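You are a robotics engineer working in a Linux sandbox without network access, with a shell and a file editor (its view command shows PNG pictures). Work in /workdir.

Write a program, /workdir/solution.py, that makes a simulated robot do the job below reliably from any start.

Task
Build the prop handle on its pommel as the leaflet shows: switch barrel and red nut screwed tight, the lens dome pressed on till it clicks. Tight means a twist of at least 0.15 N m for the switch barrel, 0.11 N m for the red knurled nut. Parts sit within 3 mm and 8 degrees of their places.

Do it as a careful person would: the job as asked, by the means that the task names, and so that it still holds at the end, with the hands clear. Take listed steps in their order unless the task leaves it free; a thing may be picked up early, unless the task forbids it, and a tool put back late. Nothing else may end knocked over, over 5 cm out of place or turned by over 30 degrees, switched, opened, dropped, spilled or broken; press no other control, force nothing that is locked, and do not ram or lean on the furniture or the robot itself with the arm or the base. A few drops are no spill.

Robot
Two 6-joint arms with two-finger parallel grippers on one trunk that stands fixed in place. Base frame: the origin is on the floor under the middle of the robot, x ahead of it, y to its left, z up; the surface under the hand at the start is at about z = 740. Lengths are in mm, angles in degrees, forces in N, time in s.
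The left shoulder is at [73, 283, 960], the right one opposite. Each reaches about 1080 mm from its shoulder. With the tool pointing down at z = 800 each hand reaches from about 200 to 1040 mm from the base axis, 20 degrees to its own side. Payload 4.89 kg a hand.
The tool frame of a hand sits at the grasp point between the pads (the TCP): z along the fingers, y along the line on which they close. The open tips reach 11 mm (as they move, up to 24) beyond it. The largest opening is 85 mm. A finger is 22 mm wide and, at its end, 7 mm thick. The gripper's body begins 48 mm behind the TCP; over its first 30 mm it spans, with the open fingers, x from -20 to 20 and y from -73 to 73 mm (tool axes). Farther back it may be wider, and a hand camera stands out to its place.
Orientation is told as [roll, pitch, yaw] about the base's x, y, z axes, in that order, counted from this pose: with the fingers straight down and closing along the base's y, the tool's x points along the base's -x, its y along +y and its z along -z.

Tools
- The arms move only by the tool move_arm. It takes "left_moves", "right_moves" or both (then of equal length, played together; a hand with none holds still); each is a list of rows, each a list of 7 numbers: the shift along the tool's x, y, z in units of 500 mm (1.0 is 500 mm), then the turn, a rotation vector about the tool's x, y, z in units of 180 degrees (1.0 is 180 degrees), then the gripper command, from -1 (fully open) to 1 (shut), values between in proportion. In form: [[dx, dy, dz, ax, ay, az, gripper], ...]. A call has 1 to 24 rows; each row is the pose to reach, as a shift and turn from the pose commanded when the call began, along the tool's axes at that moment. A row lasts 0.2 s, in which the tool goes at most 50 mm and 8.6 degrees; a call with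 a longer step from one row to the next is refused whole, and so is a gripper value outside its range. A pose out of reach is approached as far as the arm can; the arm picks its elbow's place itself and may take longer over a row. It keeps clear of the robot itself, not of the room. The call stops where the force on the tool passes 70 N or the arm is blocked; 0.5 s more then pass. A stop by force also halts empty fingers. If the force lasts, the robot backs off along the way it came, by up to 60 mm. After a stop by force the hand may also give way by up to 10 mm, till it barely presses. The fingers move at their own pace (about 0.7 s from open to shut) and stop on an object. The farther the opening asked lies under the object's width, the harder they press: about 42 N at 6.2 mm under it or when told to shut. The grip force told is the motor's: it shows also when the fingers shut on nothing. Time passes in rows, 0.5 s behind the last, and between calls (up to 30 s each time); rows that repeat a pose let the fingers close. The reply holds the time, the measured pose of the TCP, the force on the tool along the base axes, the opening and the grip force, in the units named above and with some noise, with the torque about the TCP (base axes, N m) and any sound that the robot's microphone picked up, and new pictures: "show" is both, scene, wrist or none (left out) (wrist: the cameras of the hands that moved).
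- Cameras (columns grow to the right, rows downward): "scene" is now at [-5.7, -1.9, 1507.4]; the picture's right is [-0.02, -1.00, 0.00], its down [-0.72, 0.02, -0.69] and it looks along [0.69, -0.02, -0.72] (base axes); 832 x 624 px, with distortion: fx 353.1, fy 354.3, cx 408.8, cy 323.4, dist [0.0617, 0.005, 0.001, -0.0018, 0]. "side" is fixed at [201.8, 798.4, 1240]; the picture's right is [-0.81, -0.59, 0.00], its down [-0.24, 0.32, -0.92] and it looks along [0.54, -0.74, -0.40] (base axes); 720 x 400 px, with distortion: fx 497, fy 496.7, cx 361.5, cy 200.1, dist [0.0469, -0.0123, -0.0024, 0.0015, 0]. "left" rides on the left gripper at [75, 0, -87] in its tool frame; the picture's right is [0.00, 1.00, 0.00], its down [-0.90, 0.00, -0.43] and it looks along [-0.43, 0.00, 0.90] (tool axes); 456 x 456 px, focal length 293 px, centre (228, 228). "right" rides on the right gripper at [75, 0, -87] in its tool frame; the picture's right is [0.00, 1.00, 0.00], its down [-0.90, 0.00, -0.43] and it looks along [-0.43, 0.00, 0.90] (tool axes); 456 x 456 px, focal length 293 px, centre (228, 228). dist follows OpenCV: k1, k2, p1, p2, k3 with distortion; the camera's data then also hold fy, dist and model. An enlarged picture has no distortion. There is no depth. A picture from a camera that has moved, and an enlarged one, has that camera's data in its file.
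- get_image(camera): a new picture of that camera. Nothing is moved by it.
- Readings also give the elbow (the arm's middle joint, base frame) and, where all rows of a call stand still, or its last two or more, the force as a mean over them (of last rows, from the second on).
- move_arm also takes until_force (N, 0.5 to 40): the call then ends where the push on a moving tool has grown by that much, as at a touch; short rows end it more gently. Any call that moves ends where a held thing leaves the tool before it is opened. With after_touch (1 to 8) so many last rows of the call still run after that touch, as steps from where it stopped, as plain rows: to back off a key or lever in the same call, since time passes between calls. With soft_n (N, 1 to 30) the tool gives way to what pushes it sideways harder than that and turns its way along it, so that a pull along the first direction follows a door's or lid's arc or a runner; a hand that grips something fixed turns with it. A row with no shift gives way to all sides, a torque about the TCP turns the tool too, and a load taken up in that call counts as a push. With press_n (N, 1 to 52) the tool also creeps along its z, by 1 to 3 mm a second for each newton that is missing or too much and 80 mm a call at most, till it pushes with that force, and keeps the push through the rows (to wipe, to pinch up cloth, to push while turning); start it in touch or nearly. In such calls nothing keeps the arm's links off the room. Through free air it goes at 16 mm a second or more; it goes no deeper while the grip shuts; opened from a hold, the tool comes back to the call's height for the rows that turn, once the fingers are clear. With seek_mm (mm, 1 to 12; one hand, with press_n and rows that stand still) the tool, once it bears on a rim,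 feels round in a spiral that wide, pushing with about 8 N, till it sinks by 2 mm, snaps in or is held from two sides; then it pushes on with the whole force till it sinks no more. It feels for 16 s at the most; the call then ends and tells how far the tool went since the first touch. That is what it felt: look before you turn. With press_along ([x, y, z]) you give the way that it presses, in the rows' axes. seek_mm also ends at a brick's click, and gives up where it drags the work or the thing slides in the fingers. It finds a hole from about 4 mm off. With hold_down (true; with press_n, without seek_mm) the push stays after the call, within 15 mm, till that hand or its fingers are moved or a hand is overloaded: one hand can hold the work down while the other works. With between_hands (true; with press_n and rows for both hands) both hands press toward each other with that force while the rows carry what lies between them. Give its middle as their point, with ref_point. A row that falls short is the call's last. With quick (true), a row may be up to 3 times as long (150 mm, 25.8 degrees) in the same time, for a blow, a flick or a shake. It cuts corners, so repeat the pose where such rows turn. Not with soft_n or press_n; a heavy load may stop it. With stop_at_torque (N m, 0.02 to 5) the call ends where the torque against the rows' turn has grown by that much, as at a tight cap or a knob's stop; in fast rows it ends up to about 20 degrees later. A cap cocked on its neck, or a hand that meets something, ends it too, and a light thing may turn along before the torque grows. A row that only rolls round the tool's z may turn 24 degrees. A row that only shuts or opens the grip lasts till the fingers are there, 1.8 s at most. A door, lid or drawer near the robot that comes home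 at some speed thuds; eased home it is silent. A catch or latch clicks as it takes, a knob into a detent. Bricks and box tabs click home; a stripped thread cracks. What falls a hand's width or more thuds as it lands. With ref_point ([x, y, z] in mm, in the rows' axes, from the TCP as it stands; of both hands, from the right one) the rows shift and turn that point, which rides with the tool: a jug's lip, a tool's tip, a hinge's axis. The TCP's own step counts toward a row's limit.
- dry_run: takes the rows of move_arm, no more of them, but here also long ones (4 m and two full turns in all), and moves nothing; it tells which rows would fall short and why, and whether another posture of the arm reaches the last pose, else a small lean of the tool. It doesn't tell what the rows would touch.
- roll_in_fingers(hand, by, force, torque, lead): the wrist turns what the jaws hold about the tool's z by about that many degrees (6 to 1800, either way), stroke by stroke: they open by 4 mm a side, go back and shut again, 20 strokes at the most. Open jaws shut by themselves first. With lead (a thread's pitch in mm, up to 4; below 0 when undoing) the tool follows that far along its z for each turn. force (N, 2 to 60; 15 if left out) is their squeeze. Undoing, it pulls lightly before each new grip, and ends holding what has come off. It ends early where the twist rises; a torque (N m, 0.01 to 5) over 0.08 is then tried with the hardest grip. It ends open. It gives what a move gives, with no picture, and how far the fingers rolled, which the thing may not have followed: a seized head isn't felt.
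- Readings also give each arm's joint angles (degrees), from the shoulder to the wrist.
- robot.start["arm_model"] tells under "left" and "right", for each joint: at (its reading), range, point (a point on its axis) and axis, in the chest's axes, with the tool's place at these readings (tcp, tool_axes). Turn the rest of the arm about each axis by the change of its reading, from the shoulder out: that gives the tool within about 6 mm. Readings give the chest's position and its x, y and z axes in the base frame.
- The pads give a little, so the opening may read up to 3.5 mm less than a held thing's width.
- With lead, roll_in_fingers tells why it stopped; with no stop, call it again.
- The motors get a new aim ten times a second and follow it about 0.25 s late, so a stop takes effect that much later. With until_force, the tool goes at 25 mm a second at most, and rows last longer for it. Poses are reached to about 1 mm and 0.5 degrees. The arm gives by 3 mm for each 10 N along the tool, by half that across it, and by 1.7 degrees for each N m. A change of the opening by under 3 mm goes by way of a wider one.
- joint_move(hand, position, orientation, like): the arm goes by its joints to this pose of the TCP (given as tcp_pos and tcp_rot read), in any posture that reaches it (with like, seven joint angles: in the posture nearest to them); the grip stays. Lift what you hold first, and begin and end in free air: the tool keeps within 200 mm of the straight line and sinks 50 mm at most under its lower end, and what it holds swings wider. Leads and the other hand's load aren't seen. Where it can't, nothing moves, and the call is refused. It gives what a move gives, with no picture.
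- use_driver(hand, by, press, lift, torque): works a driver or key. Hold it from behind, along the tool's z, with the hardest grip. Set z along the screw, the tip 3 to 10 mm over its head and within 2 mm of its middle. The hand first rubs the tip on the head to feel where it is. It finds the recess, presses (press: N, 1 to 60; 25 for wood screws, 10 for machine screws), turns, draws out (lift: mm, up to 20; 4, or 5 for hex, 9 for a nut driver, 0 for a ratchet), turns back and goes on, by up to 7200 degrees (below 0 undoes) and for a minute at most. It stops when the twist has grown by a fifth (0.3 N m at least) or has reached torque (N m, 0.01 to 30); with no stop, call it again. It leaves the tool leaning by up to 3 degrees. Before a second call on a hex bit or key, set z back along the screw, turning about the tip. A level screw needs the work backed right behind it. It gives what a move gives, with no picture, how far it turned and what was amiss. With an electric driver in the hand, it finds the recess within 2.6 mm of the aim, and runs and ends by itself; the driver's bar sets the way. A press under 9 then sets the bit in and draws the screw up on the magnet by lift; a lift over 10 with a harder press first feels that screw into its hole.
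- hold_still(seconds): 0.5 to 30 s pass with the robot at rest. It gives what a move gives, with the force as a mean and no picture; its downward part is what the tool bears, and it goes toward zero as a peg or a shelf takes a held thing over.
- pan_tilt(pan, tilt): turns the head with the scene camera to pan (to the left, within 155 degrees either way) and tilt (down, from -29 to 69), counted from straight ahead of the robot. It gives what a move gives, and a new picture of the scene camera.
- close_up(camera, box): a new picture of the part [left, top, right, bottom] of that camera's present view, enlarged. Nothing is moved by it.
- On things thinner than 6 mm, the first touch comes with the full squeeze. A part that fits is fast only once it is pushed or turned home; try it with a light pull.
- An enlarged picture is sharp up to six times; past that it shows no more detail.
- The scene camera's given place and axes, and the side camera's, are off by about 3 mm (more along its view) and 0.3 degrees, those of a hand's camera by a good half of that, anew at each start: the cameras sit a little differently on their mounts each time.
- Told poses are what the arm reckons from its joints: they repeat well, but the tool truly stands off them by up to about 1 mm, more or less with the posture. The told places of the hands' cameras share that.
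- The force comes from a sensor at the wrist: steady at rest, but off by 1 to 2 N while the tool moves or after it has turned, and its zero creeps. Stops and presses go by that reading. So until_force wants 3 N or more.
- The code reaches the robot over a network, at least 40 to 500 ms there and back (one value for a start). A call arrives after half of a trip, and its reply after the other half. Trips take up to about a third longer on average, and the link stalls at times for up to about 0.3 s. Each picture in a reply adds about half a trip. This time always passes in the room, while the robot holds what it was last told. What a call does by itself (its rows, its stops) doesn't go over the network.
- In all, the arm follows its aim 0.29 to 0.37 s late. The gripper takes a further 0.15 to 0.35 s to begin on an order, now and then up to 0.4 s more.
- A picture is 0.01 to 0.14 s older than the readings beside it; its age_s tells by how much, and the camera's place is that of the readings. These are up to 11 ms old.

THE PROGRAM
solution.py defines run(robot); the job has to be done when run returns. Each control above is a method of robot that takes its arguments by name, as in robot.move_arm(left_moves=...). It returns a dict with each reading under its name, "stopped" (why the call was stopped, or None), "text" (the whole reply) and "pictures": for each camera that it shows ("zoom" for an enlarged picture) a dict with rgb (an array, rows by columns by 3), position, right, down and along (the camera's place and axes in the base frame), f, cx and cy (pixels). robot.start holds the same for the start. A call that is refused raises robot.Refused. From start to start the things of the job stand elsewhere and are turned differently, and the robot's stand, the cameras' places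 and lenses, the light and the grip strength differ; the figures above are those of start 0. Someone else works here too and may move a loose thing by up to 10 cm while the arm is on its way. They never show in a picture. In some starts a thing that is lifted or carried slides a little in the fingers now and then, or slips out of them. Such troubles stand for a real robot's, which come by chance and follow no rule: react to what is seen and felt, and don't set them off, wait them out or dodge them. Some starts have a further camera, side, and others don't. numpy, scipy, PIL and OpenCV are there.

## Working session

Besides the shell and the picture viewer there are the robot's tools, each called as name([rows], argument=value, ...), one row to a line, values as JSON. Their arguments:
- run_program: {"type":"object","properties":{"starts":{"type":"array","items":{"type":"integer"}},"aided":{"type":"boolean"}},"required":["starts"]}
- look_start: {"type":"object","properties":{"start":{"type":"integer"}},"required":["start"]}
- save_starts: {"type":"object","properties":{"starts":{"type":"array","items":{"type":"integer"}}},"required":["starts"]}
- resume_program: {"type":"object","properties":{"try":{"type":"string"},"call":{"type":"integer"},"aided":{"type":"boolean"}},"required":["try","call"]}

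Start 0 reads:
t: 0.0
left_tcp_pos: [639.2, 339.0, 1081.2]
left_tcp_rot: [0.0, 0.0, 0.0]
left_contact_force: [0.0, 0.0, 0.0]
left_ft_torque: [0.0, 0.0, 0.0]
left_finger_gap: 85.2
left_gripper_force: 0.1
left_joint angles: [-5.3, 11.0, 0.0, 86.9, 97.9, 90.0, -5.2]
left_elbow: [140.9, 419.9, 1377.0]
right_tcp_pos: [539.3, -150.4, 1077.2]
right_tcp_rot: [0.0, 0.1, 0.0]
right_contact_force: [0.0, 0.0, 0.0]
right_ft_torque: [0.0, 0.0, 0.0]
right_finger_gap: 85.2
right_gripper_force: 0.0
right_joint angles: [15.2, 6.3, 0.0, 93.0, 99.2, 90.0, 15.2]
right_elbow: [103.1, -400.9, 1382.0]
chest position: [-0.1, -0.0, 960.0]
chest axes: [[1.0, -0.0002, 0.0], [0.0002, 1.0, 0.0], [0.0, 0.0, 1.0]]
head pan, tilt: [-1.3, 46.2]
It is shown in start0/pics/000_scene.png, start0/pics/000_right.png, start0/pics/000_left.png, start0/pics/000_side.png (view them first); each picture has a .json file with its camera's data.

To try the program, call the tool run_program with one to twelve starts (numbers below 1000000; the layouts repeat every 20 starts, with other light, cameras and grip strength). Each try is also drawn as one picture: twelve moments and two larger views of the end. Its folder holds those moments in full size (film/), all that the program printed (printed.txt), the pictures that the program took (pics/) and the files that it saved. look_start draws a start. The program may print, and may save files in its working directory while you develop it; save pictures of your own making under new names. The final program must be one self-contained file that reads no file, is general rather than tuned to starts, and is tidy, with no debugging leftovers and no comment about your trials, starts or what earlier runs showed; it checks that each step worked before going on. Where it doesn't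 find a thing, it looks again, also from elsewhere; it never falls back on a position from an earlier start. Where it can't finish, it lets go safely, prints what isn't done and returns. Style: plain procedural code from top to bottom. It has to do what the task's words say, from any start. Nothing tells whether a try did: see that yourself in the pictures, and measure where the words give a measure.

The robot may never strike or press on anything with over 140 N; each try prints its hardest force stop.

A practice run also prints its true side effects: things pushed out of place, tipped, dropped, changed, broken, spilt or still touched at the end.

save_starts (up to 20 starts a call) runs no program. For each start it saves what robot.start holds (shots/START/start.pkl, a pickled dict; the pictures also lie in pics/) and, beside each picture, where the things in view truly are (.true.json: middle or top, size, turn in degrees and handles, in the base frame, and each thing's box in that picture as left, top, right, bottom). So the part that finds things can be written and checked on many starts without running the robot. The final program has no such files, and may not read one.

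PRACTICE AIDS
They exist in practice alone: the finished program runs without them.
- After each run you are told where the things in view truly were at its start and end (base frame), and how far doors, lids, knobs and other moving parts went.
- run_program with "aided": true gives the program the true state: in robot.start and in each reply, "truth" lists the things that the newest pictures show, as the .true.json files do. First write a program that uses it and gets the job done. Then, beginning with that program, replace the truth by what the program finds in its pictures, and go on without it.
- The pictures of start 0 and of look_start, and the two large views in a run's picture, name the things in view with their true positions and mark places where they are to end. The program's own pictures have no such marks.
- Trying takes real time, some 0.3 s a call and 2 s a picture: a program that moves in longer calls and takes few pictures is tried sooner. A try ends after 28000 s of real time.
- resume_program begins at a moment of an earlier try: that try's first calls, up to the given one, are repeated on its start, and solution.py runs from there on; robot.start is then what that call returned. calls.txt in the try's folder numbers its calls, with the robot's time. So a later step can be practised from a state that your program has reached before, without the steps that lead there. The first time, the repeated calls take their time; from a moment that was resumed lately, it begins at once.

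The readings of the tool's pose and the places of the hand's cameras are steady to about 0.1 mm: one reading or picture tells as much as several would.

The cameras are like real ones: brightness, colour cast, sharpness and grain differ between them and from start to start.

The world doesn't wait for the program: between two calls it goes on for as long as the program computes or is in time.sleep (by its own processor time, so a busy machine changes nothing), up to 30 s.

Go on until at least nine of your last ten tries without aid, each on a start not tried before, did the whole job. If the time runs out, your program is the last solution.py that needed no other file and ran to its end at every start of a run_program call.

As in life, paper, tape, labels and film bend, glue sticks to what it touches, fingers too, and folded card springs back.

```bash
cd /workdir && ls -laR . | head -60 && cat start0/pics/*.json && nproc && free -g && python3 -c "import cv2, scipy, numpy; print(cv2.__version__, scipy.__version__, numpy.__version__)"
```

```text
.:
total 16
drwxr-xr-x  4 agent agent 4096 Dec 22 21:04 .
drwxr-xr-x 22 root  root  4096 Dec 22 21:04 ..
drwxr-xr-x  2 agent agent 4096 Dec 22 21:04 pics
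drwxr-xr-x  3 agent agent 4096 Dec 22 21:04 start0

./pics:
total 8
drwxr-xr-x 2 agent agent 4096 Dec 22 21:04 .
drwxr-xr-x 4 agent agent 4096 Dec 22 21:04 ..

./start0:
total 12
drwxr-xr-x 3 agent agent 4096 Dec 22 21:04 .
drwxr-xr-x 4 agent agent 4096 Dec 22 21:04 ..
drwxr-xr-x 2 agent agent 4096 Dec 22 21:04 pics

./start0/pics:
total 1652
drwxr-xr-x 2 agent agent   4096 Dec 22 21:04 .
drwxr-xr-x 3 agent agent   4096 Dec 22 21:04 ..
-rw-r--r-- 1 agent agent    194 Jan  1  1970 000_left.json
-rw-r--r-- 1 agent agent 304359 Jan  1  1970 000_left.png
-rw-r--r-- 1 agent agent    192 Jan  1  1970 000_right.json
-rw-r--r-- 1 agent agent 253239 Jan  1  1970 000_right.png
-rw-r--r-- 1 agent agent    271 Jan  1  1970 000_scene.json
-rw-r--r-- 1 agent agent 729029 Jan  1  1970 000_scene.png
-rw-r--r-- 1 agent agent    275 Jan  1  1970 000_side.json
-rw-r--r-- 1 agent agent 375422 Jan  1  1970 000_side.png
{"position": [564.9, 338.8, 1168.8], "right": [-0.0001, 1.0, 0.0011], "down": [0.9024, -0.0005, 0.4309], "along": [0.4309, 0.0011, -0.9024], "f": 293.4, "cx": 228.0, "cy": 228.0, "age_s": 0.031}{"position": [464.7, -151.1, 1165.0], "right": [0.0002, 1.0, 0.0015], "down": [0.903, -0.0007, 0.4296], "along": [0.4296, 0.0013, -0.903], "f": 293.4, "cx": 228.0, "cy": 228.0, "age_s": 0.048}{"position": [-5.7, -1.9, 1507.4], "right": [-0.0234, -0.9997, 0.0], "down": [-0.7212, 0.0169, -0.6926], "along": [0.6924, -0.0162, -0.7214], "f": 353.1, "cx": 408.8, "cy": 323.4, "fy": 354.3, "dist": [0.0617, 0.005, 0.001, -0.0018, 0], "model": "radial", "age_s": 0.023}{"position": [201.8, 798.4, 1240.0], "right": [-0.809, -0.5879, 0.0], "down": [-0.2353, 0.3238, -0.9164], "along": [0.5387, -0.7413, -0.4002], "f": 497.0, "cx": 361.5, "cy": 200.1, "fy": 496.7, "dist": [0.0469, -0.0123, -0.0024, 0.0015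, 0], "model": "radial", "age_s": 0.039}2
               total        used        free      shared  buff/cache   available
Mem:               3           0           3           0           0           3
Swap:              0           0           0
4.12.0 1.16.1 2.3.5
```

View /workdir/start0/pics/000_scene.png

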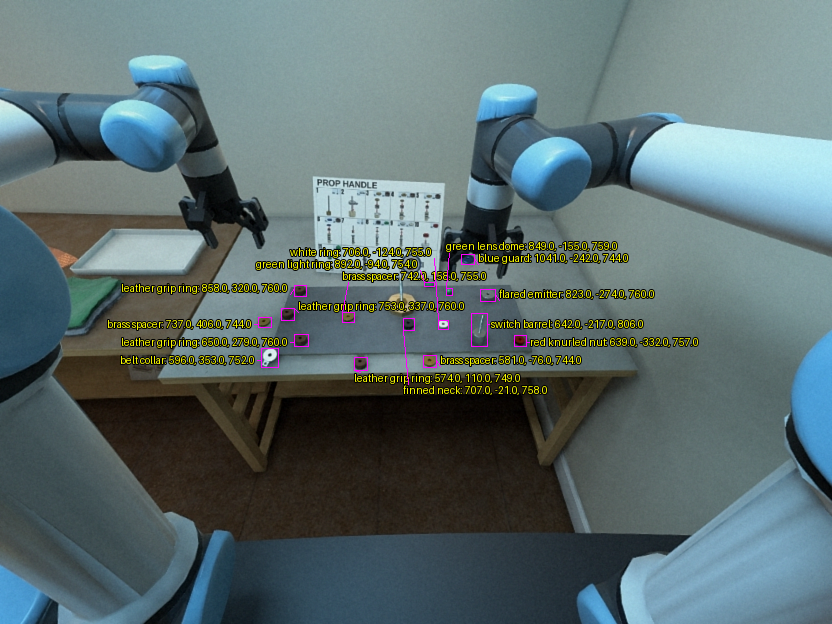

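View /workdir/start0/pics/000_right.png

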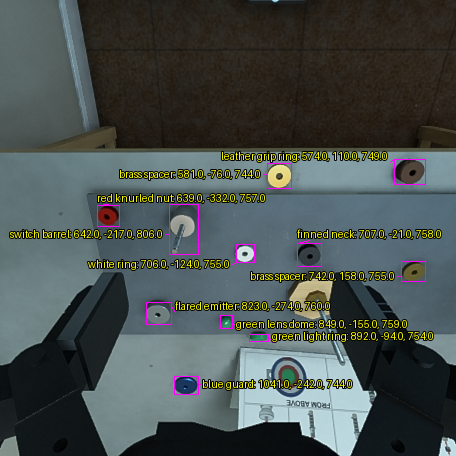

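View /workdir/start0/pics/000_left.png

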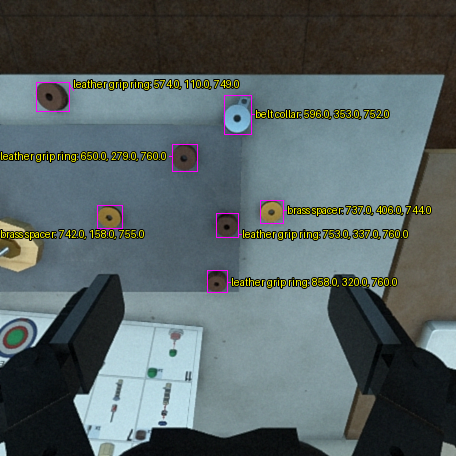

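View /workdir/start0/pics/000_side.png

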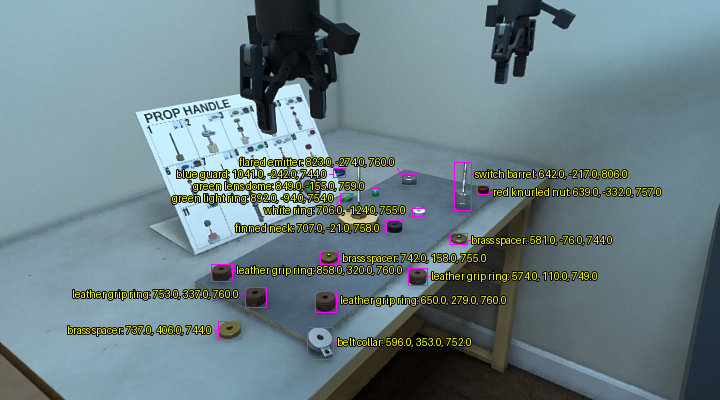

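save_starts(starts=[0,1,2,3,4,5,6,7,8,9,10,11,12,13,14,15,16,17,18,19])

```text
shots/0: start.pkl, pics/000_scene.true.json, pics/000_right.true.json, pics/000_left.true.json, pics/000_side.true.json
shots/1: start.pkl, pics/000_scene.true.json, pics/000_right.true.json, pics/000_left.true.json, pics/000_side.true.json
shots/2: start.pkl, pics/000_scene.true.json, pics/000_right.true.json, pics/000_left.true.json, pics/000_side.true.json
shots/3: start.pkl, pics/000_scene.true.json, pics/000_right.true.json, pics/000_left.true.json, pics/000_side.true.json
shots/4: start.pkl, pics/000_scene.true.json, pics/000_right.true.json, pics/000_left.true.json, pics/000_side.true.json
shots/5: start.pkl, pics/000_scene.true.json, pics/000_right.true.json, pics/000_left.true.json, pics/000_side.true.json
shots/6: start.pkl, pics/000_scene.true.json, pics/000_right.true.json, pics/000_left.true.json, pics/000_side.true.json
shots/7: start.pkl, pics/000_scene.true.json, pics/000_right.true.json, pics/000_left.true.json, pics/000_side.true.json
shots/8: start.pkl, pics/000_scene.true.json, pics/000_right.true.json, pics/000_left.true.json, pics/000_side.true.json
shots/9: start.pkl, pics/000_scene.true.json, pics/000_right.true.json, pics/000_left.true.json, pics/000_side.true.json
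shots/10: start.pkl, pics/000_scene.true.json, pics/000_right.true.json, pics/000_left.true.json, pics/000_side.true.json
shots/11: start.pkl, pics/000_scene.true.json, pics/000_right.true.json, pics/000_left.true.json, pics/000_side.true.json
shots/12: start.pkl, pics/000_scene.true.json, pics/000_right.true.json, pics/000_left.true.json, pics/000_side.true.json
shots/13: start.pkl, pics/000_scene.true.json, pics/000_right.true.json, pics/000_left.true.json, pics/000_side.true.json
shots/14: start.pkl, pics/000_scene.true.json, pics/000_right.true.json, pics/000_left.true.json, pics/000_side.true.json
shots/15: start.pkl, pics/000_scene.true.json, pics/000_right.true.json, pics/000_left.true.json, pics/000_side.true.json
shots/16: start.pkl, pics/000_scene.true.json, pics/000_right.true.json, pics/000_left.true.json, pics/000_side.true.json
shots/17: start.pkl, pics/000_scene.true.json, pics/000_right.true.json, pics/000_left.true.json, pics/000_side.true.json
shots/18: start.pkl, pics/000_scene.true.json, pics/000_right.true.json, pics/000_left.true.json, pics/000_side.true.json
shots/19: start.pkl, pics/000_scene.true.json, pics/000_right.true.json, pics/000_left.true.json, pics/000_side.true.json
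```

```bash
cd /workdir && cat > solution.py <<'EOF'
def run(robot):
    print(robot.start["text"])
    print({k:(v if k not in('pictures','text') else None) for k,v in robot.start.items()})
    print([m for m in dir(robot) if not m.startswith('_')])
    r=robot.close_up(camera="scene", box=[305,170,455,290])
    print(r["text"])
    r=robot.close_up(camera="scene", box=[305,170,385,230])
    r=robot.close_up(camera="scene", box=[370,170,450,230])
    r=robot.close_up(camera="scene", box=[305,215,385,275])
    r=robot.close_up(camera="scene", box=[370,215,450,275])
    r=robot.close_up(camera="scene", box=[360,250,460,330])
    r=robot.close_up(camera="scene", box=[440,280,540,360])
    r=robot.close_up(camera="scene", box=[240,290,340,370])
EOF
```

```text
(no output)
```

run_program(starts=[0], aided=true)

```text
start 0: the program ran to its end; ended at 1 s after 8 calls; force stops 0; side effects: none; picture: runs/002_start0/film.png
truly, at the start (base frame, mm): belt collar middle [596.0, 353.0, 752.0], turned 157.0 degrees; leather grip ring middle [753.0, 337.0, 760.0], turned -173.0 degrees; brass spacer middle [737.0, 406.0, 744.0], turned -115.0 degrees; leather grip ring middle [650.0, 279.0, 760.0], turned -19.0 degrees; brass spacer middle [581.0, -76.0, 744.0], turned 135.0 degrees; leather grip ring middle [858.0, 320.0, 760.0], turned -61.0 degrees; brass spacer middle [742.0, 158.0, 755.0], turned -19.0 degrees; leather grip ring middle [574.0, 110.0, 749.0], turned 132.0 degrees; blue guard middle [1041.0, -242.0, 744.0], turned 141.0 degrees; green light ring middle [892.0, -94.0, 754.0], turned -80.0 degrees; finned neck middle [707.0, -21.0, 758.0], turned 75.0 degrees; white ring middle [706.0, -124.0, 755.0], turned -89.0 degrees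; flared emitter middle [823.0, -274.0, 760.0], turned -107.0 degrees; switch barrel middle [642.0, -217.0, 806.0], turned 34.0 degrees; red knurled nut middle [639.0, -332.0, 757.0], turned 45.0 degrees; green lens dome middle [849.0, -155.0, 759.0], turned -7.0 degrees
truly, at the end (base frame, mm): belt collar middle [596.0, 353.0, 752.0], turned 157.0 degrees; leather grip ring middle [753.0, 337.0, 760.0], turned -173.0 degrees; brass spacer middle [737.0, 406.0, 744.0], turned -115.0 degrees; leather grip ring middle [650.0, 279.0, 760.0], turned -19.0 degrees; brass spacer middle [581.0, -76.0, 744.0], turned 135.0 degrees; leather grip ring middle [858.0, 320.0, 760.0], turned -61.0 degrees; brass spacer middle [742.0, 158.0, 755.0], turned -19.0 degrees; leather grip ring middle [574.0, 110.0, 749.0], turned 132.0 degrees; blue guard middle [1041.0, -242.0, 744.0], turned 141.0 degrees; green light ring middle [892.0, -94.0, 754.0], turned -80.0 degrees; finned neck middle [707.0, -21.0, 758.0], turned 75.0 degrees; white ring middle [706.0, -124.0, 755.0], turned -89.0 degrees; flared emitter middle [823.0, -274.0, 760.0], turned -107.0 degrees; switch barrel middle [642.0, -217.0, 806.0], turned 34.0 degrees; red knurled nut middle [639.0, -332.0, 757.0], turned 45.0 degrees; green lens dome middle [849.0, -155.0, 759.0], turned -7.0 degrees
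me': 'green light ring', 'centre': [892.0, -94.0, 754.0], 'size': [34.0, 34.0, 9.0], 'yaw': -80.0, 'tilt': 37, 'foot_top_z': [738.0, 770.0]}, {'name': 'finned neck', 'centre': [707.0, -21.0, 758.0], 'size': [34.0, 34.0, 14.0], 'yaw': 75.0, 'tilt': 0, 'foot_top_z': [751.0, 765.0]}, {'name': 'white ring', 'centre': [706.0, -124.0, 755.0], 'size': [29.0, 29.0, 8.0], 'yaw': -89.0, 'tilt': 0, 'foot_top_z': [751.0, 759.0]}, {'name': 'flared emitter', 'centre': [823.0, -274.0, 760.0], 'size': [42.0, 42.0, 18.0], 'yaw': -107.0, 'tilt': 0, 'foot_top_z': [751.0, 769.0]}, {'name': 'switch barrel', 'centre': [642.0, -217.0, 806.0], 'size': [36.0, 39.0, 111.0], 'yaw': 34.0, 'tilt': 0, 'foot_top_z': [751.0, 862.0]}, {'name': 'red knurled nut', 'centre': [639.0, -332.0, 757.0], 'size': [29.0, 29.0, 12.0], 'yaw': 45.0, 'tilt': 0, 'foot_top_z': [751.0, 763.0]}, {'name': 'green lens dome', 'centre': [849.0, -155.0, 759.0], 'size': [21.0, 21.0, 17.0], 'yaw': -7.0, 'tilt': 0, 'foot_top_z': [751.0, 768.0]}], 'pictures': None, 'arm_model': {'left': {'at': [-5.28, 10.96, 0.0, 86.95, 97.95, 90.0, -5.23], 'range': [[-170.0, 170.0], [-95.0, 112.0], [0.0, 0.0], [2.0, 164.0], [-66.0, 273.0], [-170.0, 170.0], [-175.0, 175.0]], 'point': [[60.0, 420.0, 0.0], [72.7, 282.6, 0.0], [72.7, 282.6, 0.0], [141.1, 420.5, 417.2], [527.7, 456.2, 363.3], [539.4, 329.8, 363.3], [639.1, 339.0, 263.4]], 'axis': [[0.0, 0.0, -1.0], [-0.0921, 0.9957, 0.0], [0.0, 0.0, 0.0], [-0.0921, 0.9957, 0.0], [0.0921, -0.9957, 0.0], [0.9957, 0.0921, 0.0007], [-0.0007, -0.0001, 1.0]], 'slides': [False, False, False, False, False, False, False], 'tcp': [639.2, 339.0, 121.3], 'tool_axes': [[-1.0, -0.001, -0.0007], [-0.001, 1.0, 0.0001], [0.0007, 0.0001, -1.0]]}, 'right': {'at': [15.24, 6.28, 0.0, 92.98, 99.21, 89.96, 15.2], 'range': [[-170.0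, 170.0], [-95.0, 112.0], [0.0, 0.0], [2.0, 164.0], [-66.0, 273.0], [-170.0, 170.0], [-175.0, 175.0]], 'point': [[60.0, -420.0, 0.0], [23.7, -286.9, 0.0], [23.7, -286.9, 0.0], [103.0, -401.0, 422.4], [476.3, -299.3, 359.4], [442.9, -176.8, 359.4], [539.3, -150.5, 259.3]], 'axis': [[0.0, 0.0, 1.0], [-0.2628, 0.9648, 0.0], [0.0, 0.0, 0.0], [-0.2628, 0.9648, 0.0], [0.2628, -0.9648, 0.0], [-0.9648, -0.2628, 0.0008], [-0.0009, 0.0005, -1.0]], 'slides': [False, False, False, False, False, False, False], 'tcp': [539.2, -150.4, 117.2], 'tool_axes': [[-1.0, -0.0007, 0.0009], [-0.0007, 1.0, 0.0005], [-0.0009, 0.0005, -1.0]]}}}
['Refused', 'start']
5.31 times; it has an f, cx and cy of its own
```

```bash
cd /workdir && ls -R runs | head -50; head -c 3000 runs/002_start0/printed.txt; echo; cat runs/002_start0/calls.txt; cat shots/0/pics/000_scene.true.json; ls shots/*/pics | grep -c side.png
```

```text
runs:
002_start0

runs/002_start0:
calls.txt
film
film.png
pics
printed.txt
solution.py

runs/002_start0/film:
00_0s.png
01_0s.png
02_0s.png
03_0s.png
04_0s.png
05_0s.png
06_1s.png
07_1s.png
08_1s.png
09_1s.png
10_1s.png
11_1s.png

runs/002_start0/pics:
000_left.json
000_left.png
000_right.json
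000_right.png
000_scene.json
000_scene.png
000_side.json
000_side.png
001_zoom.json
001_zoom.png
002_zoom.json
002_zoom.png
003_zoom.json
003_zoom.png
004_zoom.json
004_zoom.png
005_zoom.json
005_zoom.png
006_zoom.json
006_zoom.png
007_zoom.json
007_zoom.png
008_zoom.json
008_zoom.png
t: 0.0
left_tcp_pos: [639.2, 339.0, 1081.2]
left_tcp_rot: [0.0, 0.0, 0.0]
left_contact_force: [0.0, 0.0, 0.0]
left_ft_torque: [0.0, 0.0, 0.0]
left_finger_gap: 85.2
left_gripper_force: 0.1
left_joint angles: [-5.3, 11.0, 0.0, 86.9, 97.9, 90.0, -5.2]
left_elbow: [140.9, 419.9, 1377.0]
right_tcp_pos: [539.3, -150.4, 1077.2]
right_tcp_rot: [0.0, 0.1, 0.0]
right_contact_force: [0.0, 0.0, 0.0]
right_ft_torque: [0.0, 0.0, 0.0]
right_finger_gap: 85.2
right_gripper_force: 0.0
right_joint angles: [15.2, 6.3, 0.0, 93.0, 99.2, 90.0, 15.2]
right_elbow: [103.1, -400.9, 1382.0]
chest position: [-0.1, -0.0, 960.0]
chest axes: [[1.0, -0.0002, 0.0], [0.0002, 1.0, 0.0], [0.0, 0.0, 1.0]]
head pan, tilt: [-1.3, 46.2]
{'stopped': None, 'text': None, 't': 0.0, 'left_tcp_pos': [639.2, 339.0, 1081.2], 'left_tcp_rot': [0.0, 0.0, 0.0], 'left_contact_force': [0.0, 0.0, 0.0], 'left_ft_torque': [0.0, 0.0, 0.0], 'left_finger_gap': 85.2, 'left_gripper_force': 0.1, 'left_joint angles': [-5.3, 11.0, 0.0, 86.9, 97.9, 90.0, -5.2], 'left_elbow': [140.9, 419.9, 1377.0], 'right_tcp_pos': [539.3, -150.4, 1077.2], 'right_tcp_rot': [0.0, 0.1, 0.0], 'right_contact_force': [0.0, 0.0, 0.0], 'right_ft_torque': [0.0, 0.0, 0.0], 'right_finger_gap': 85.2, 'right_gripper_force': 0.0, 'right_joint angles': [15.2, 6.3, 0.0, 93.0, 99.2, 90.0, 15.2], 'right_elbow': [103.1, -400.9, 1382.0], 'chest position': [-0.1, -0.0, 960.0], 'chest axes': [[1.0, -0.0002, 0.0], [0.0002, 1.0, 0.0], [0.0, 0.0, 1.0]], 'head pan, tilt': [-1.3, 46.2], 'truth': [{'name':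 'belt collar', 'centre': [596.0, 353.0, 752.0], 'size': [49.0, 36.0, 10.0], 'yaw': 157.0, 'tilt': 21, 'foot_top_z': [737.0, 767.0]}, {'name': 'leather grip ring', 'centre': [753.0, 337.0, 760.0], 'size': [33.0, 33.0, 18.0], 'yaw': -173.0, 'tilt': 0, 'foot_top_z': [751.0, 769.0]}, {'name': 'brass spacer', 'centre': [737.0, 406.0, 744.0], 'size': [35.0, 35.0, 8.0], 'yaw': -115.0, 'tilt': 0, 'foot_top_z': [740.0, 748.0]}, {'name': 'leather grip ring', 'centre': [650.0, 279.0, 760.0], 'size': [33.0, 33.0, 18.0], 'yaw': -19.0, 'tilt': 0, 'foot_top_z': [751.0, 769.0]}, {'name': 'brass spacer', 'centre': [581.0, -76.0, 744.0], 'size': [35.0, 35.0, 8.0], 'yaw': 135.0, 'tilt': 0, 'foot_top_z': [740.0, 748.0]}, {'name': 'leather grip ring', 'centre': [858.0, 320.0, 760.0], 'size': [33.0, 33.0, 18.0], 'yaw': -61.0, 'tilt': 0, 'foot_top_z': [751.0, 769.0]}, {'name': 'brass spacer', 'centre': [742.0, 158.0, 755.0], 'size': [35.0, 35.0, 8.0], 'yaw': -19.0, 'tilt': 0, 'foot_top_z': [751.0, 759.0]}, {'name': 'leather grip ring', 'centre': [574.0, 110.0, 749.0], 'size': [33.0, 33.0, 18.0], 'yaw': 132.0, 'tilt': 0, 'foot_top_z': [740.0, 758.0]}, {'name': 'blue guard', 'centre': [1041.0, -242.0, 744.0], 'size': [50.0, 50.0, 8.0], 'yaw': 141.0, 'tilt': 0, 'foot_top_z': [740.0, 748.0]}, {'name': 'green light ring', 'centre': [892.0, -94.0, 754.0], 'size': [34.0, 34.0, 9.0], 'yaw': -80.0, 'tilt': 37, 'foot_top_z': [738.0, 770.0]}, {'name': 'finned neck', 'centre': [707.0, -2
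1 0.1 s close_up
2 0.3 s close_up
3 0.4 s close_up
4 0.6 s close_up
5 0.7 s close_up
6 0.9 s close_up
7 1.0 s close_up
8 1.2 s close_up
{"time_s": 0.0, "things": [{"name": "belt collar", "centre": [596.0, 353.0, 752.0], "size": [49.0, 36.0, 10.0], "yaw": 157.0, "tilt": 21, "foot_top_z": [737.0, 767.0], "box": [261, 348, 278, 367]}, {"name": "leather grip ring", "centre": [753.0, 337.0, 760.0], "size": [33.0, 33.0, 18.0], "yaw": -173.0, "tilt": 0, "foot_top_z": [751.0, 769.0], "box": [281, 308, 294, 320]}, {"name": "brass spacer", "centre": [737.0, 406.0, 744.0], "size": [35.0, 35.0, 8.0], "yaw": -115.0, "tilt": 0, "foot_top_z": [740.0, 748.0], "box": [258, 317, 271, 327]}, {"name": "leather grip ring", "centre": [650.0, 279.0, 760.0], "size": [33.0, 33.0, 18.0], "yaw": -19.0, "tilt": 0, "foot_top_z": [751.0, 769.0], "box": [294, 334, 308, 346]}, {"name": "brass spacer", "centre": [581.0, -76.0, 744.0], "size": [35.0, 35.0, 8.0], "yaw": 135.0, "tilt": 0, "foot_top_z": [740.0, 748.0], "box": [423, 355, 436, 367]}, {"name": "leather grip ring", "centre": [858.0, 320.0, 760.0], "size": [33.0, 33.0, 18.0], "yaw": -61.0, "tilt": 0, "foot_top_z": [751.0, 769.0], "box": [294, 285, 306, 296]}, {"name": "brass spacer", "centre": [742.0, 158.0, 755.0], "size": [35.0, 35.0, 8.0], "yaw": -19.0, "tilt": 0, "foot_top_z": [751.0, 759.0], "box": [342, 312, 354, 322]}, {"name": "leather grip ring", "centre": [574.0, 110.0, 749.0], "size": [33.0, 33.0, 18.0], "yaw": 132.0, "tilt": 0, "foot_top_z": [740.0, 758.0], "box": [354, 357, 367, 370]}, {"name": "blue guard", "centre": [1041.0, -242.0, 744.0], "size": [50.0, 50.0, 8.0], "yaw": 141.0, "tilt": 0, "foot_top_z": [740.0, 748.0], "box": [461, 254, 474, 264]}, {"name": "green light ring", "centre": [892.0, -94.0, 754.0], "size": [34.0, 34.0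, 9.0], "yaw": -80.0, "tilt": 37, "foot_top_z": [738.0, 770.0], "box": [424, 282, 434, 286]}, {"name": "finned neck", "centre": [707.0, -21.0, 758.0], "size": [34.0, 34.0, 14.0], "yaw": 75.0, "tilt": 0, "foot_top_z": [751.0, 765.0], "box": [403, 318, 414, 330]}, {"name": "white ring", "centre": [706.0, -124.0, 755.0], "size": [29.0, 29.0, 8.0], "yaw": -89.0, "tilt": 0, "foot_top_z": [751.0, 759.0], "box": [438, 320, 448, 329]}, {"name": "flared emitter", "centre": [823.0, -274.0, 760.0], "size": [42.0, 42.0, 18.0], "yaw": -107.0, "tilt": 0, "foot_top_z": [751.0, 769.0], "box": [480, 289, 495, 301]}, {"name": "switch barrel", "centre": [642.0, -217.0, 806.0], "size": [36.0, 39.0, 111.0], "yaw": 34.0, "tilt": 0, "foot_top_z": [751.0, 862.0], "box": [471, 313, 487, 346]}, {"name": "red knurled nut", "centre": [639.0, -332.0, 757.0], "size": [29.0, 29.0, 12.0], "yaw": 45.0, "tilt": 0, "foot_top_z": [751.0, 763.0], "box": [514, 335, 526, 346]}, {"name": "green lens dome", "centre": [849.0, -155.0, 759.0], "size": [21.0, 21.0, 17.0], "yaw": -7.0, "tilt": 0, "foot_top_z": [751.0, 768.0], "box": [446, 288, 452, 295]}]}20
```

View /workdir/runs/002_start0/pics/001_zoom.png

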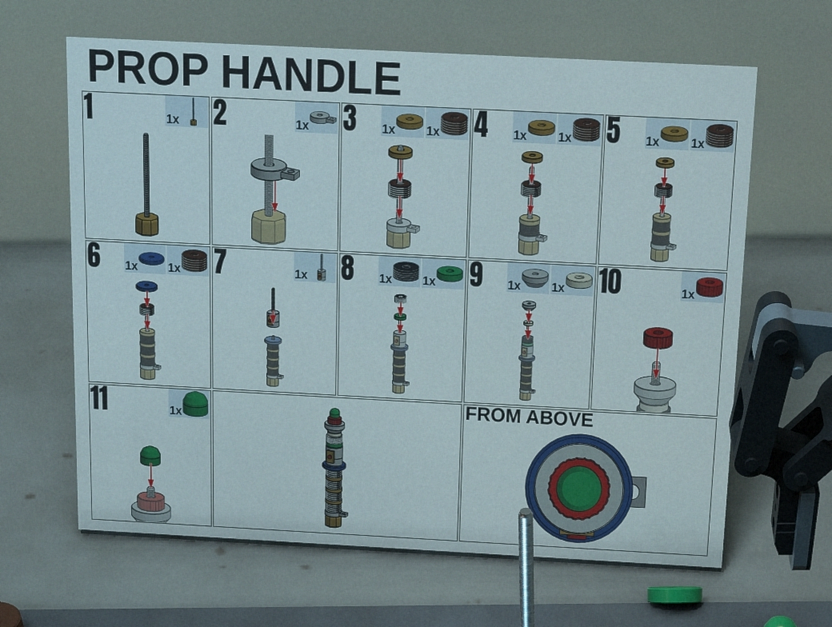

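View /workdir/runs/002_start0/pics/002_zoom.png

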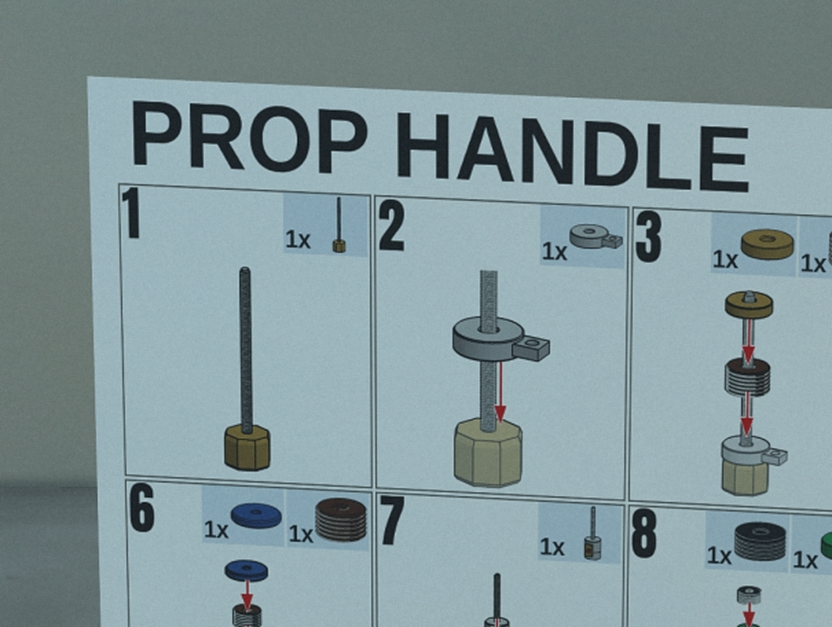

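View /workdir/runs/002_start0/pics/006_zoom.png

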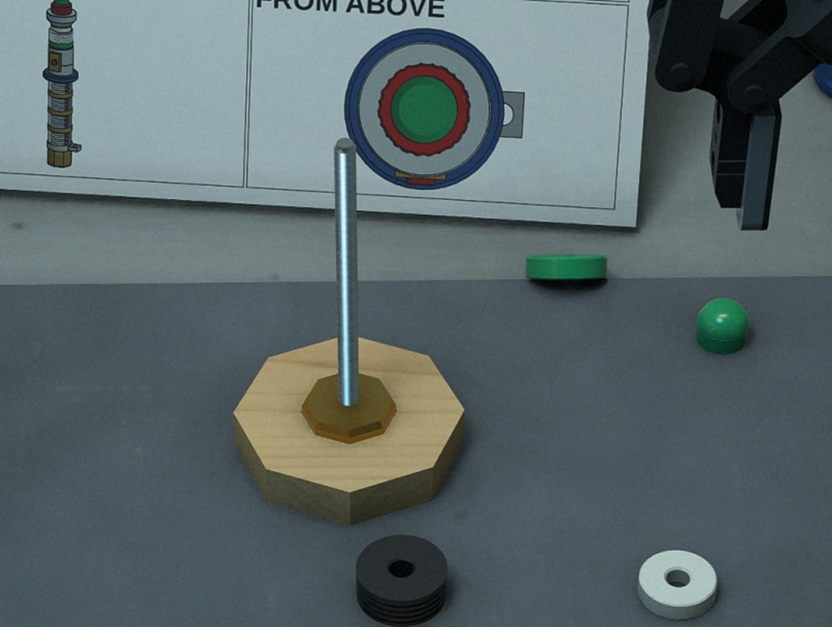

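View /workdir/runs/002_start0/pics/007_zoom.png

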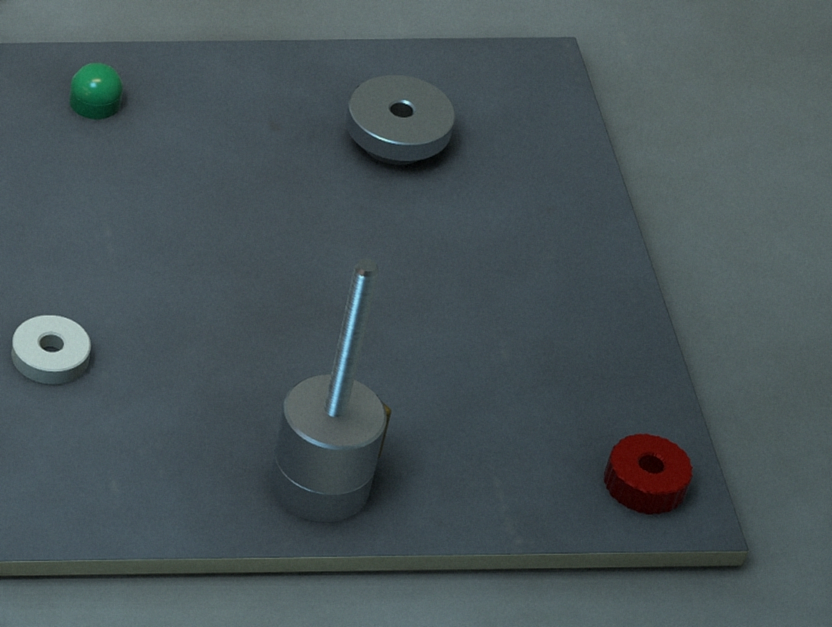

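```bash
cd /workdir && cat > /tmp/a.py <<'EOF'
import json,glob,pickle
for s in range(20):
    d={}
    for f in glob.glob(f'shots/{s}/pics/*.true.json'):
        for t in json.load(open(f))['things']:
            d[(t['name'],tuple(t['centre']))]=t
    st=pickle.load(open(f'shots/{s}/start.pkl','rb'))
    print('==',s,len(d),st['left_tcp_pos'],st['right_tcp_pos'],st['chest position'],st['head pan, tilt'],list(st['pictures']))
    print('; '.join(f"{t['name'].split()[0][:5]}{t['name'].split()[-1][:3]} {[int(x) for x in t['centre']]}"+(f" T{t['tilt']}" if t['tilt'] else '') for t in d.values()))
EOF
python3 /tmp/a.py
```

```text
== 0 16 [639.2, 339.0, 1081.2] [539.3, -150.4, 1077.2] [-0.1, -0.0, 960.0] [-1.3, 46.2] ['scene', 'right', 'left', 'side']
beltcol [596, 353, 752] T21; leathrin [753, 337, 760]; brassspa [737, 406, 744]; leathrin [650, 279, 760]; brassspa [581, -76, 744]; leathrin [858, 320, 760]; brassspa [742, 158, 755]; leathrin [574, 110, 749]; bluegua [1041, -242, 744]; greenrin [892, -94, 754] T37; finnenec [707, -21, 758]; whiterin [706, -124, 755]; flareemi [823, -274, 760]; switcbar [642, -217, 806]; rednut [639, -332, 757]; greendom [849, -155, 759]
== 1 16 [676.1, 199.6, 1017.0] [609.2, -356.5, 1073.0] [-0.1, -0.0, 960.0] [-7.7, 51.1] ['scene', 'right', 'left', 'side']
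beltcol [522, 218, 756]; leathrin [639, 184, 760]; brassspa [786, 356, 744]; leathrin [595, 341, 749]; brassspa [780, -3, 755]; leathrin [800, 133, 755] T26; brassspa [575, 73, 755]; leathrin [718, 287, 760]; bluegua [529, -128, 755]; greenrin [714, -444, 744]; finnenec [766, -146, 758]; whiterin [594, -153, 755]; flareemi [691, -292, 760]; switcbar [591, -15, 806]; rednut [543, -402, 757]; greendom [654, 7, 759]
== 2 16 [543.7, 136.0, 1023.7] [567.9, -307.7, 1044.2] [-0.1, -0.0, 959.8] [-7.4, 48.7] ['scene', 'right', 'left', 'side']
beltcol [571, 354, 745]; leathrin [776, -130, 760]; brassspa [634, 220, 755]; leathrin [552, 97, 760]; brassspa [469, -89, 744]; leathrin [754, 169, 760]; brassspa [763, 16, 755]; leathrin [647, 109, 760]; bluegua [591, -92, 755]; greenrin [481, -299, 744]; finnenec [579, -431, 747]; whiterin [690, -115, 755]; flareemi [654, -365, 760]; switcbar [761, -210, 806]; rednut [657, -194, 757]; greendom [724, -424, 753] T36
== 3 16 [591.0, 103.3, 1056.6] [496.0, -479.0, 1098.6] [0.1, -0.0, 960.1] [-5.1, 50.2] ['scene', 'right', 'left', 'side']
beltcol [497, 66, 752] T19; leathrin [828, 247, 749]; brassspa [763, -33, 755]; leathrin [547, -82, 760]; brassspa [800, 100, 750] T23; leathrin [618, 180, 760]; brassspa [522, -8, 755]; leathrin [519, 234, 760]; bluegua [557, -330, 755]; greenrin [796, -406, 752] T27; finnenec [755, -269, 758]; whiterin [594, -192, 755]; flareemi [592, -409, 760]; switcbar [650, 14, 806]; rednut [467, -230, 746]; greendom [724, -411, 759]
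== 4 16 [549.6, 109.4, 1009.3] [558.9, -294.4, 1071.7] [0.1, -0.1, 960.0] [-5.8, 47.3] ['scene', 'right', 'left', 'side']
beltcol [508, 223, 756]; leathrin [575, 217, 760]; brassspa [517, -199, 755]; leathrin [805, 84, 749]; brassspa [660, -240, 755]; leathrin [498, -20, 756] T29; brassspa [492, -95, 749] T19; leathrin [728, 255, 760]; bluegua [628, -400, 755]; greenrin [736, -152, 755]; finnenec [717, -276, 758]; whiterin [677, -169, 755]; flareemi [706, -379, 760]; switcbar [859, -258, 772] T73; rednut [752, -521, 746]; greendom [593, -149, 759]
== 5 16 [625.7, 206.1, 1111.8] [641.8, -314.2, 1052.0] [-0.1, 0.2, 960.0] [-6.3, 51.7] ['scene', 'right', 'left', 'side']
beltcol [618, 178, 756]; leathrin [689, 115, 760]; brassspa [726, 173, 755]; leathrin [426, 87, 749]; brassspa [488, -101, 755]; leathrin [488, 159, 760]; brassspa [558, 356, 744]; leathrin [576, 81, 760]; bluegua [561, -143, 755]; greenrin [753, -137, 750] T20; finnenec [490, -24, 758]; whiterin [485, -399, 755]; flareemi [579, -424, 754] T29; switcbar [641, -447, 795]; rednut [421, -80, 746]; greendom [728, -331, 759]
== 6 16 [461.4, 392.1, 1018.3] [549.2, -111.6, 1055.5] [-0.0, 0.0, 959.8] [3.0, 48.1] ['scene', 'right', 'left', 'side']
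beltcol [480, 401, 756]; leathrin [624, 221, 760]; brassspa [721, 257, 755]; leathrin [578, 157, 760]; brassspa [750, 1, 750] T22; leathrin [702, 320, 760]; brassspa [484, 176, 755]; leathrin [646, 448, 749]; bluegua [739, -315, 753] T22; greenrin [749, -77, 751] T23; finnenec [449, 66, 754] T28; whiterin [542, -311, 755]; flareemi [730, 120, 760]; switcbar [499, -12, 806]; rednut [489, -309, 757]; greendom [462, 123, 759]
== 7 16 [663.5, 444.2, 1030.6] [545.0, -132.8, 1092.1] [0.0, 0.1, 960.1] [1.1, 48.1] ['scene', 'right', 'left', 'side']
beltcol [557, 271, 756]; leathrin [739, 353, 760]; brassspa [536, 17, 744]; leathrin [631, 108, 760]; brassspa [566, 132, 755]; leathrin [654, 258, 760]; brassspa [586, 407, 755]; leathrin [704, 427, 749]; bluegua [592, -115, 755]; greenrin [555, -284, 754] T39; finnenec [819, -276, 758]; whiterin [632, -353, 744]; flareemi [848, 81, 755] T38; switcbar [611, 43, 806]; rednut [680, -120, 757]; greendom [862, -74, 748]
== 8 16 [537.3, 160.3, 1038.8] [654.9, -305.0, 1068.2] [0.1, 0.1, 960.1] [-0.2, 38.6] ['scene', 'right', 'left', 'side']
beltcol [920, 298, 745]; leathrin [813, 173, 760]; brassspa [841, -30, 754] T38; leathrin [539, 250, 749]; brassspa [669, 415, 744]; leathrin [656, 309, 760]; brassspa [663, 95, 755]; leathrin [755, -77, 760]; bluegua [538, -138, 750] T14; greenrin [610, -165, 755]; finnenec [713, -259, 758]; whiterin [670, -339, 755]; flareemi [786, -287, 760]; switcbar [899, 34, 782] T59; rednut [678, -17, 757]; greendom [614, -269, 759]
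== 9 16 [671.8, 327.2, 1059.9] [674.5, -337.7, 1065.1] [0.0, 0.1, 960.1] [-3.7, 50.8] ['scene', 'right', 'left', 'side']
beltcol [751, 236, 751] T21; leathrin [691, -293, 760]; brassspa [719, 125, 755]; leathrin [687, -33, 760]; brassspa [521, -164, 755]; leathrin [477, 287, 749]; brassspa [688, 187, 755]; leathrin [662, 104, 760]; bluegua [547, -377, 755]; greenrin [655, -178, 755]; finnenec [582, -204, 758]; whiterin [759, -158, 744]; flareemi [575, -19, 760]; switcbar [706, -428, 806]; rednut [409, -219, 746]; greendom [732, -219, 759]
== 10 16 [579.8, 270.3, 1027.1] [697.9, -357.2, 1030.6] [0.0, -0.1, 960.0] [-1.9, 48.1] ['scene', 'right', 'left', 'side']
beltcol [764, 415, 745]; leathrin [686, -59, 760]; brassspa [578, 19, 755]; leathrin [844, 187, 758] T41; brassspa [685, 100, 755]; leathrin [617, 261, 760]; brassspa [515, 162, 744]; leathrin [724, 295, 760]; bluegua [815, 21, 755]; greenrin [573, -246, 755]; finnenec [630, -125, 758]; whiterin [554, -172, 753] T45; flareemi [581, -371, 755] T38; switcbar [600, -48, 806]; rednut [678, -208, 757]; greendom [748, -228, 759]
== 11 16 [556.5, 66.7, 1093.6] [681.0, -393.0, 1071.4] [0.1, 0.1, 960.1] [-0.6, 50.5] ['scene', 'right', 'left', 'side']
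beltcol [589, -57, 756]; leathrin [806, 91, 749]; brassspa [710, 153, 755]; leathrin [778, -102, 760]; brassspa [535, 14, 755]; leathrin [508, 310, 757] T36; brassspa [746, -9, 755]; leathrin [777, 303, 760]; bluegua [663, 66, 755]; greenrin [791, -168, 754] T38; finnenec [469, -294, 747]; whiterin [540, -453, 744]; flareemi [664, -452, 749]; switcbar [486, -203, 795]; rednut [666, -274, 757]; greendom [706, -249, 759]
== 12 16 [525.2, 196.9, 1092.1] [544.5, -237.1, 1106.8] [0.0, 0.0, 960.1] [3.1, 47.6] ['scene', 'right', 'left', 'side']
beltcol [543, 227, 751] T19; leathrin [676, 404, 760]; brassspa [730, 414, 752] T30; leathrin [708, -22, 760]; brassspa [865, 217, 744]; leathrin [784, 203, 760]; brassspa [831, 100, 755]; leathrin [668, -75, 760]; bluegua [852, -81, 751] T17; greenrin [772, -346, 744]; finnenec [642, -304, 758]; whiterin [687, -153, 755]; flareemi [769, -62, 760]; switcbar [559, -263, 806]; rednut [861, -245, 746]; greendom [566, -111, 759]
== 13 16 [591.1, 359.3, 1111.0] [529.5, -181.8, 1060.9] [0.1, -0.0, 960.0] [-5.7, 34.3] ['scene', 'right', 'left', 'side']
beltcol [704, 114, 756]; leathrin [638, 262, 760]; brassspa [695, 222, 755]; leathrin [853, 240, 760]; brassspa [638, -71, 755]; leathrin [717, -9, 760]; brassspa [589, 165, 744]; leathrin [633, 11, 760]; bluegua [599, -245, 752] T20; greenrin [838, -73, 755]; finnenec [703, -75, 758]; whiterin [913, -145, 744]; flareemi [575, -115, 749]; switcbar [761, -210, 806]; rednut [843, -310, 757]; greendom [885, -20, 759]
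== 14 16 [517.4, 215.4, 1097.7] [527.9, -188.8, 1076.7] [0.2, -0.1, 960.1] [-2.3, 46.9] ['scene', 'right', 'left', 'side']
beltcol [830, 349, 745]; leathrin [681, -104, 760]; brassspa [656, -39, 755]; leathrin [873, 11, 760]; brassspa [665, -159, 755]; leathrin [728, 327, 749]; brassspa [902, 101, 750] T21; leathrin [807, -160, 760]; bluegua [559, -22, 744]; greenrin [692, -252, 755]; finnenec [748, -434, 747]; whiterin [873, -59, 755]; flareemi [594, -213, 754] T26; switcbar [688, 95, 806]; rednut [669, -392, 757]; greendom [878, -107, 759]
== 15 16 [616.3, 339.8, 1017.5] [577.6, -213.5, 1101.9] [-0.2, -0.0, 959.9] [4.5, 46.1] ['scene', 'right', 'left', 'side']
beltcol [798, 281, 756]; leathrin [550, -62, 757] T34; brassspa [689, 459, 744]; leathrin [789, 402, 760]; brassspa [726, 262, 755]; leathrin [682, 31, 760]; brassspa [607, 192, 755]; leathrin [603, 26, 760]; bluegua [668, -357, 744]; greenrin [830, -81, 755]; finnenec [828, -319, 755] T31; whiterin [894, -246, 744]; flareemi [651, 108, 760]; switcbar [831, 0, 806]; rednut [572, -304, 757]; greendom [652, -290, 759]
== 16 16 [541.1, 147.1, 1070.0] [655.5, -452.9, 1081.2] [-0.1, 0.1, 960.1] [-6.4, 49.7] ['scene', 'right', 'left', 'side']
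beltcol [486, 27, 745]; leathrin [596, 115, 760]; brassspa [798, 294, 751] T25; leathrin [667, -134, 760]; brassspa [664, 357, 744]; leathrin [502, 239, 757] T39; brassspa [714, 25, 755]; leathrin [571, 55, 760]; bluegua [481, -91, 744]; greenrin [524, -372, 755]; finnenec [744, -107, 758]; whiterin [725, -415, 753] T47; flareemi [820, -380, 749]; switcbar [782, -194, 806]; rednut [615, -411, 757]; greendom [598, -90, 759]
== 17 16 [669.8, 351.4, 1018.8] [649.9, -154.7, 1022.1] [-0.0, 0.1, 959.9] [4.4, 48.1] ['scene', 'right', 'left', 'side']
beltcol [651, 259, 756]; leathrin [772, 330, 760]; brassspa [816, 258, 755]; leathrin [702, 191, 760]; brassspa [688, 395, 755]; leathrin [850, 318, 755] T26; brassspa [555, 319, 754] T38; leathrin [614, 418, 756] T28; bluegua [651, -326, 751] T17; greenrin [552, 5, 753] T32; finnenec [717, 128, 758]; whiterin [726, -44, 755]; flareemi [824, 29, 760]; switcbar [523, -111, 795]; rednut [912, -239, 746]; greendom [562, -192, 759]
== 18 16 [553.2, 89.6, 1094.2] [613.3, -381.0, 1072.9] [-0.0, 0.1, 959.9] [-1.3, 51.3] ['scene', 'right', 'left', 'side']
beltcol [483, 15, 745]; leathrin [580, 186, 760]; brassspa [546, 250, 755]; leathrin [495, -132, 755] T25; brassspa [489, 191, 744]; leathrin [622, 112, 760]; brassspa [487, 266, 744]; leathrin [467, 78, 749]; bluegua [747, -465, 754] T25; greenrin [526, -386, 755]; finnenec [701, -279, 758]; whiterin [570, -259, 755]; flareemi [784, -230, 760]; switcbar [651, -197, 806]; rednut [558, -134, 757]; greendom [558, -456, 759]
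== 19 16 [493.6, 264.5, 1108.5] [571.0, -195.5, 1028.8] [-0.0, -0.1, 960.1] [2.4, 52.0] ['scene', 'right', 'left', 'side']
beltcol [789, 244, 756]; leathrin [492, 329, 754] T22; brassspa [504, -20, 753] T35; leathrin [578, 26, 760]; brassspa [780, 355, 755]; leathrin [716, 440, 749]; brassspa [678, 134, 755]; leathrin [606, 368, 760]; bluegua [604, 115, 755]; greenrin [640, -110, 755]; finnenec [502, -167, 756] T36; whiterin [610, -325, 750] T25; flareemi [740, -278, 760]; switcbar [436, -264, 757] T90; rednut [784, -29, 757]; greendom [693, -11, 759]
```

```bash
cd /workdir && cat > /tmp/b.py <<'EOF'
import pickle,numpy as np,cv2
ims=[]
for s in range(20):
    st=pickle.load(open(f'shots/{s}/start.pkl','rb'))
    im=st['pictures']['scene']['rgb'][140:430,190:640].copy()
    cv2.putText(im,str(s),(5,20),0,0.7,(255,255,0),2)
    ims.append(im)
m=np.vstack([np.hstack(ims[i*4:i*4+4]) for i in range(5)])
cv2.imwrite('/tmp/m.png',m[:,:,::-1])
EOF
python3 /tmp/b.py
```

```text
(no output)
```

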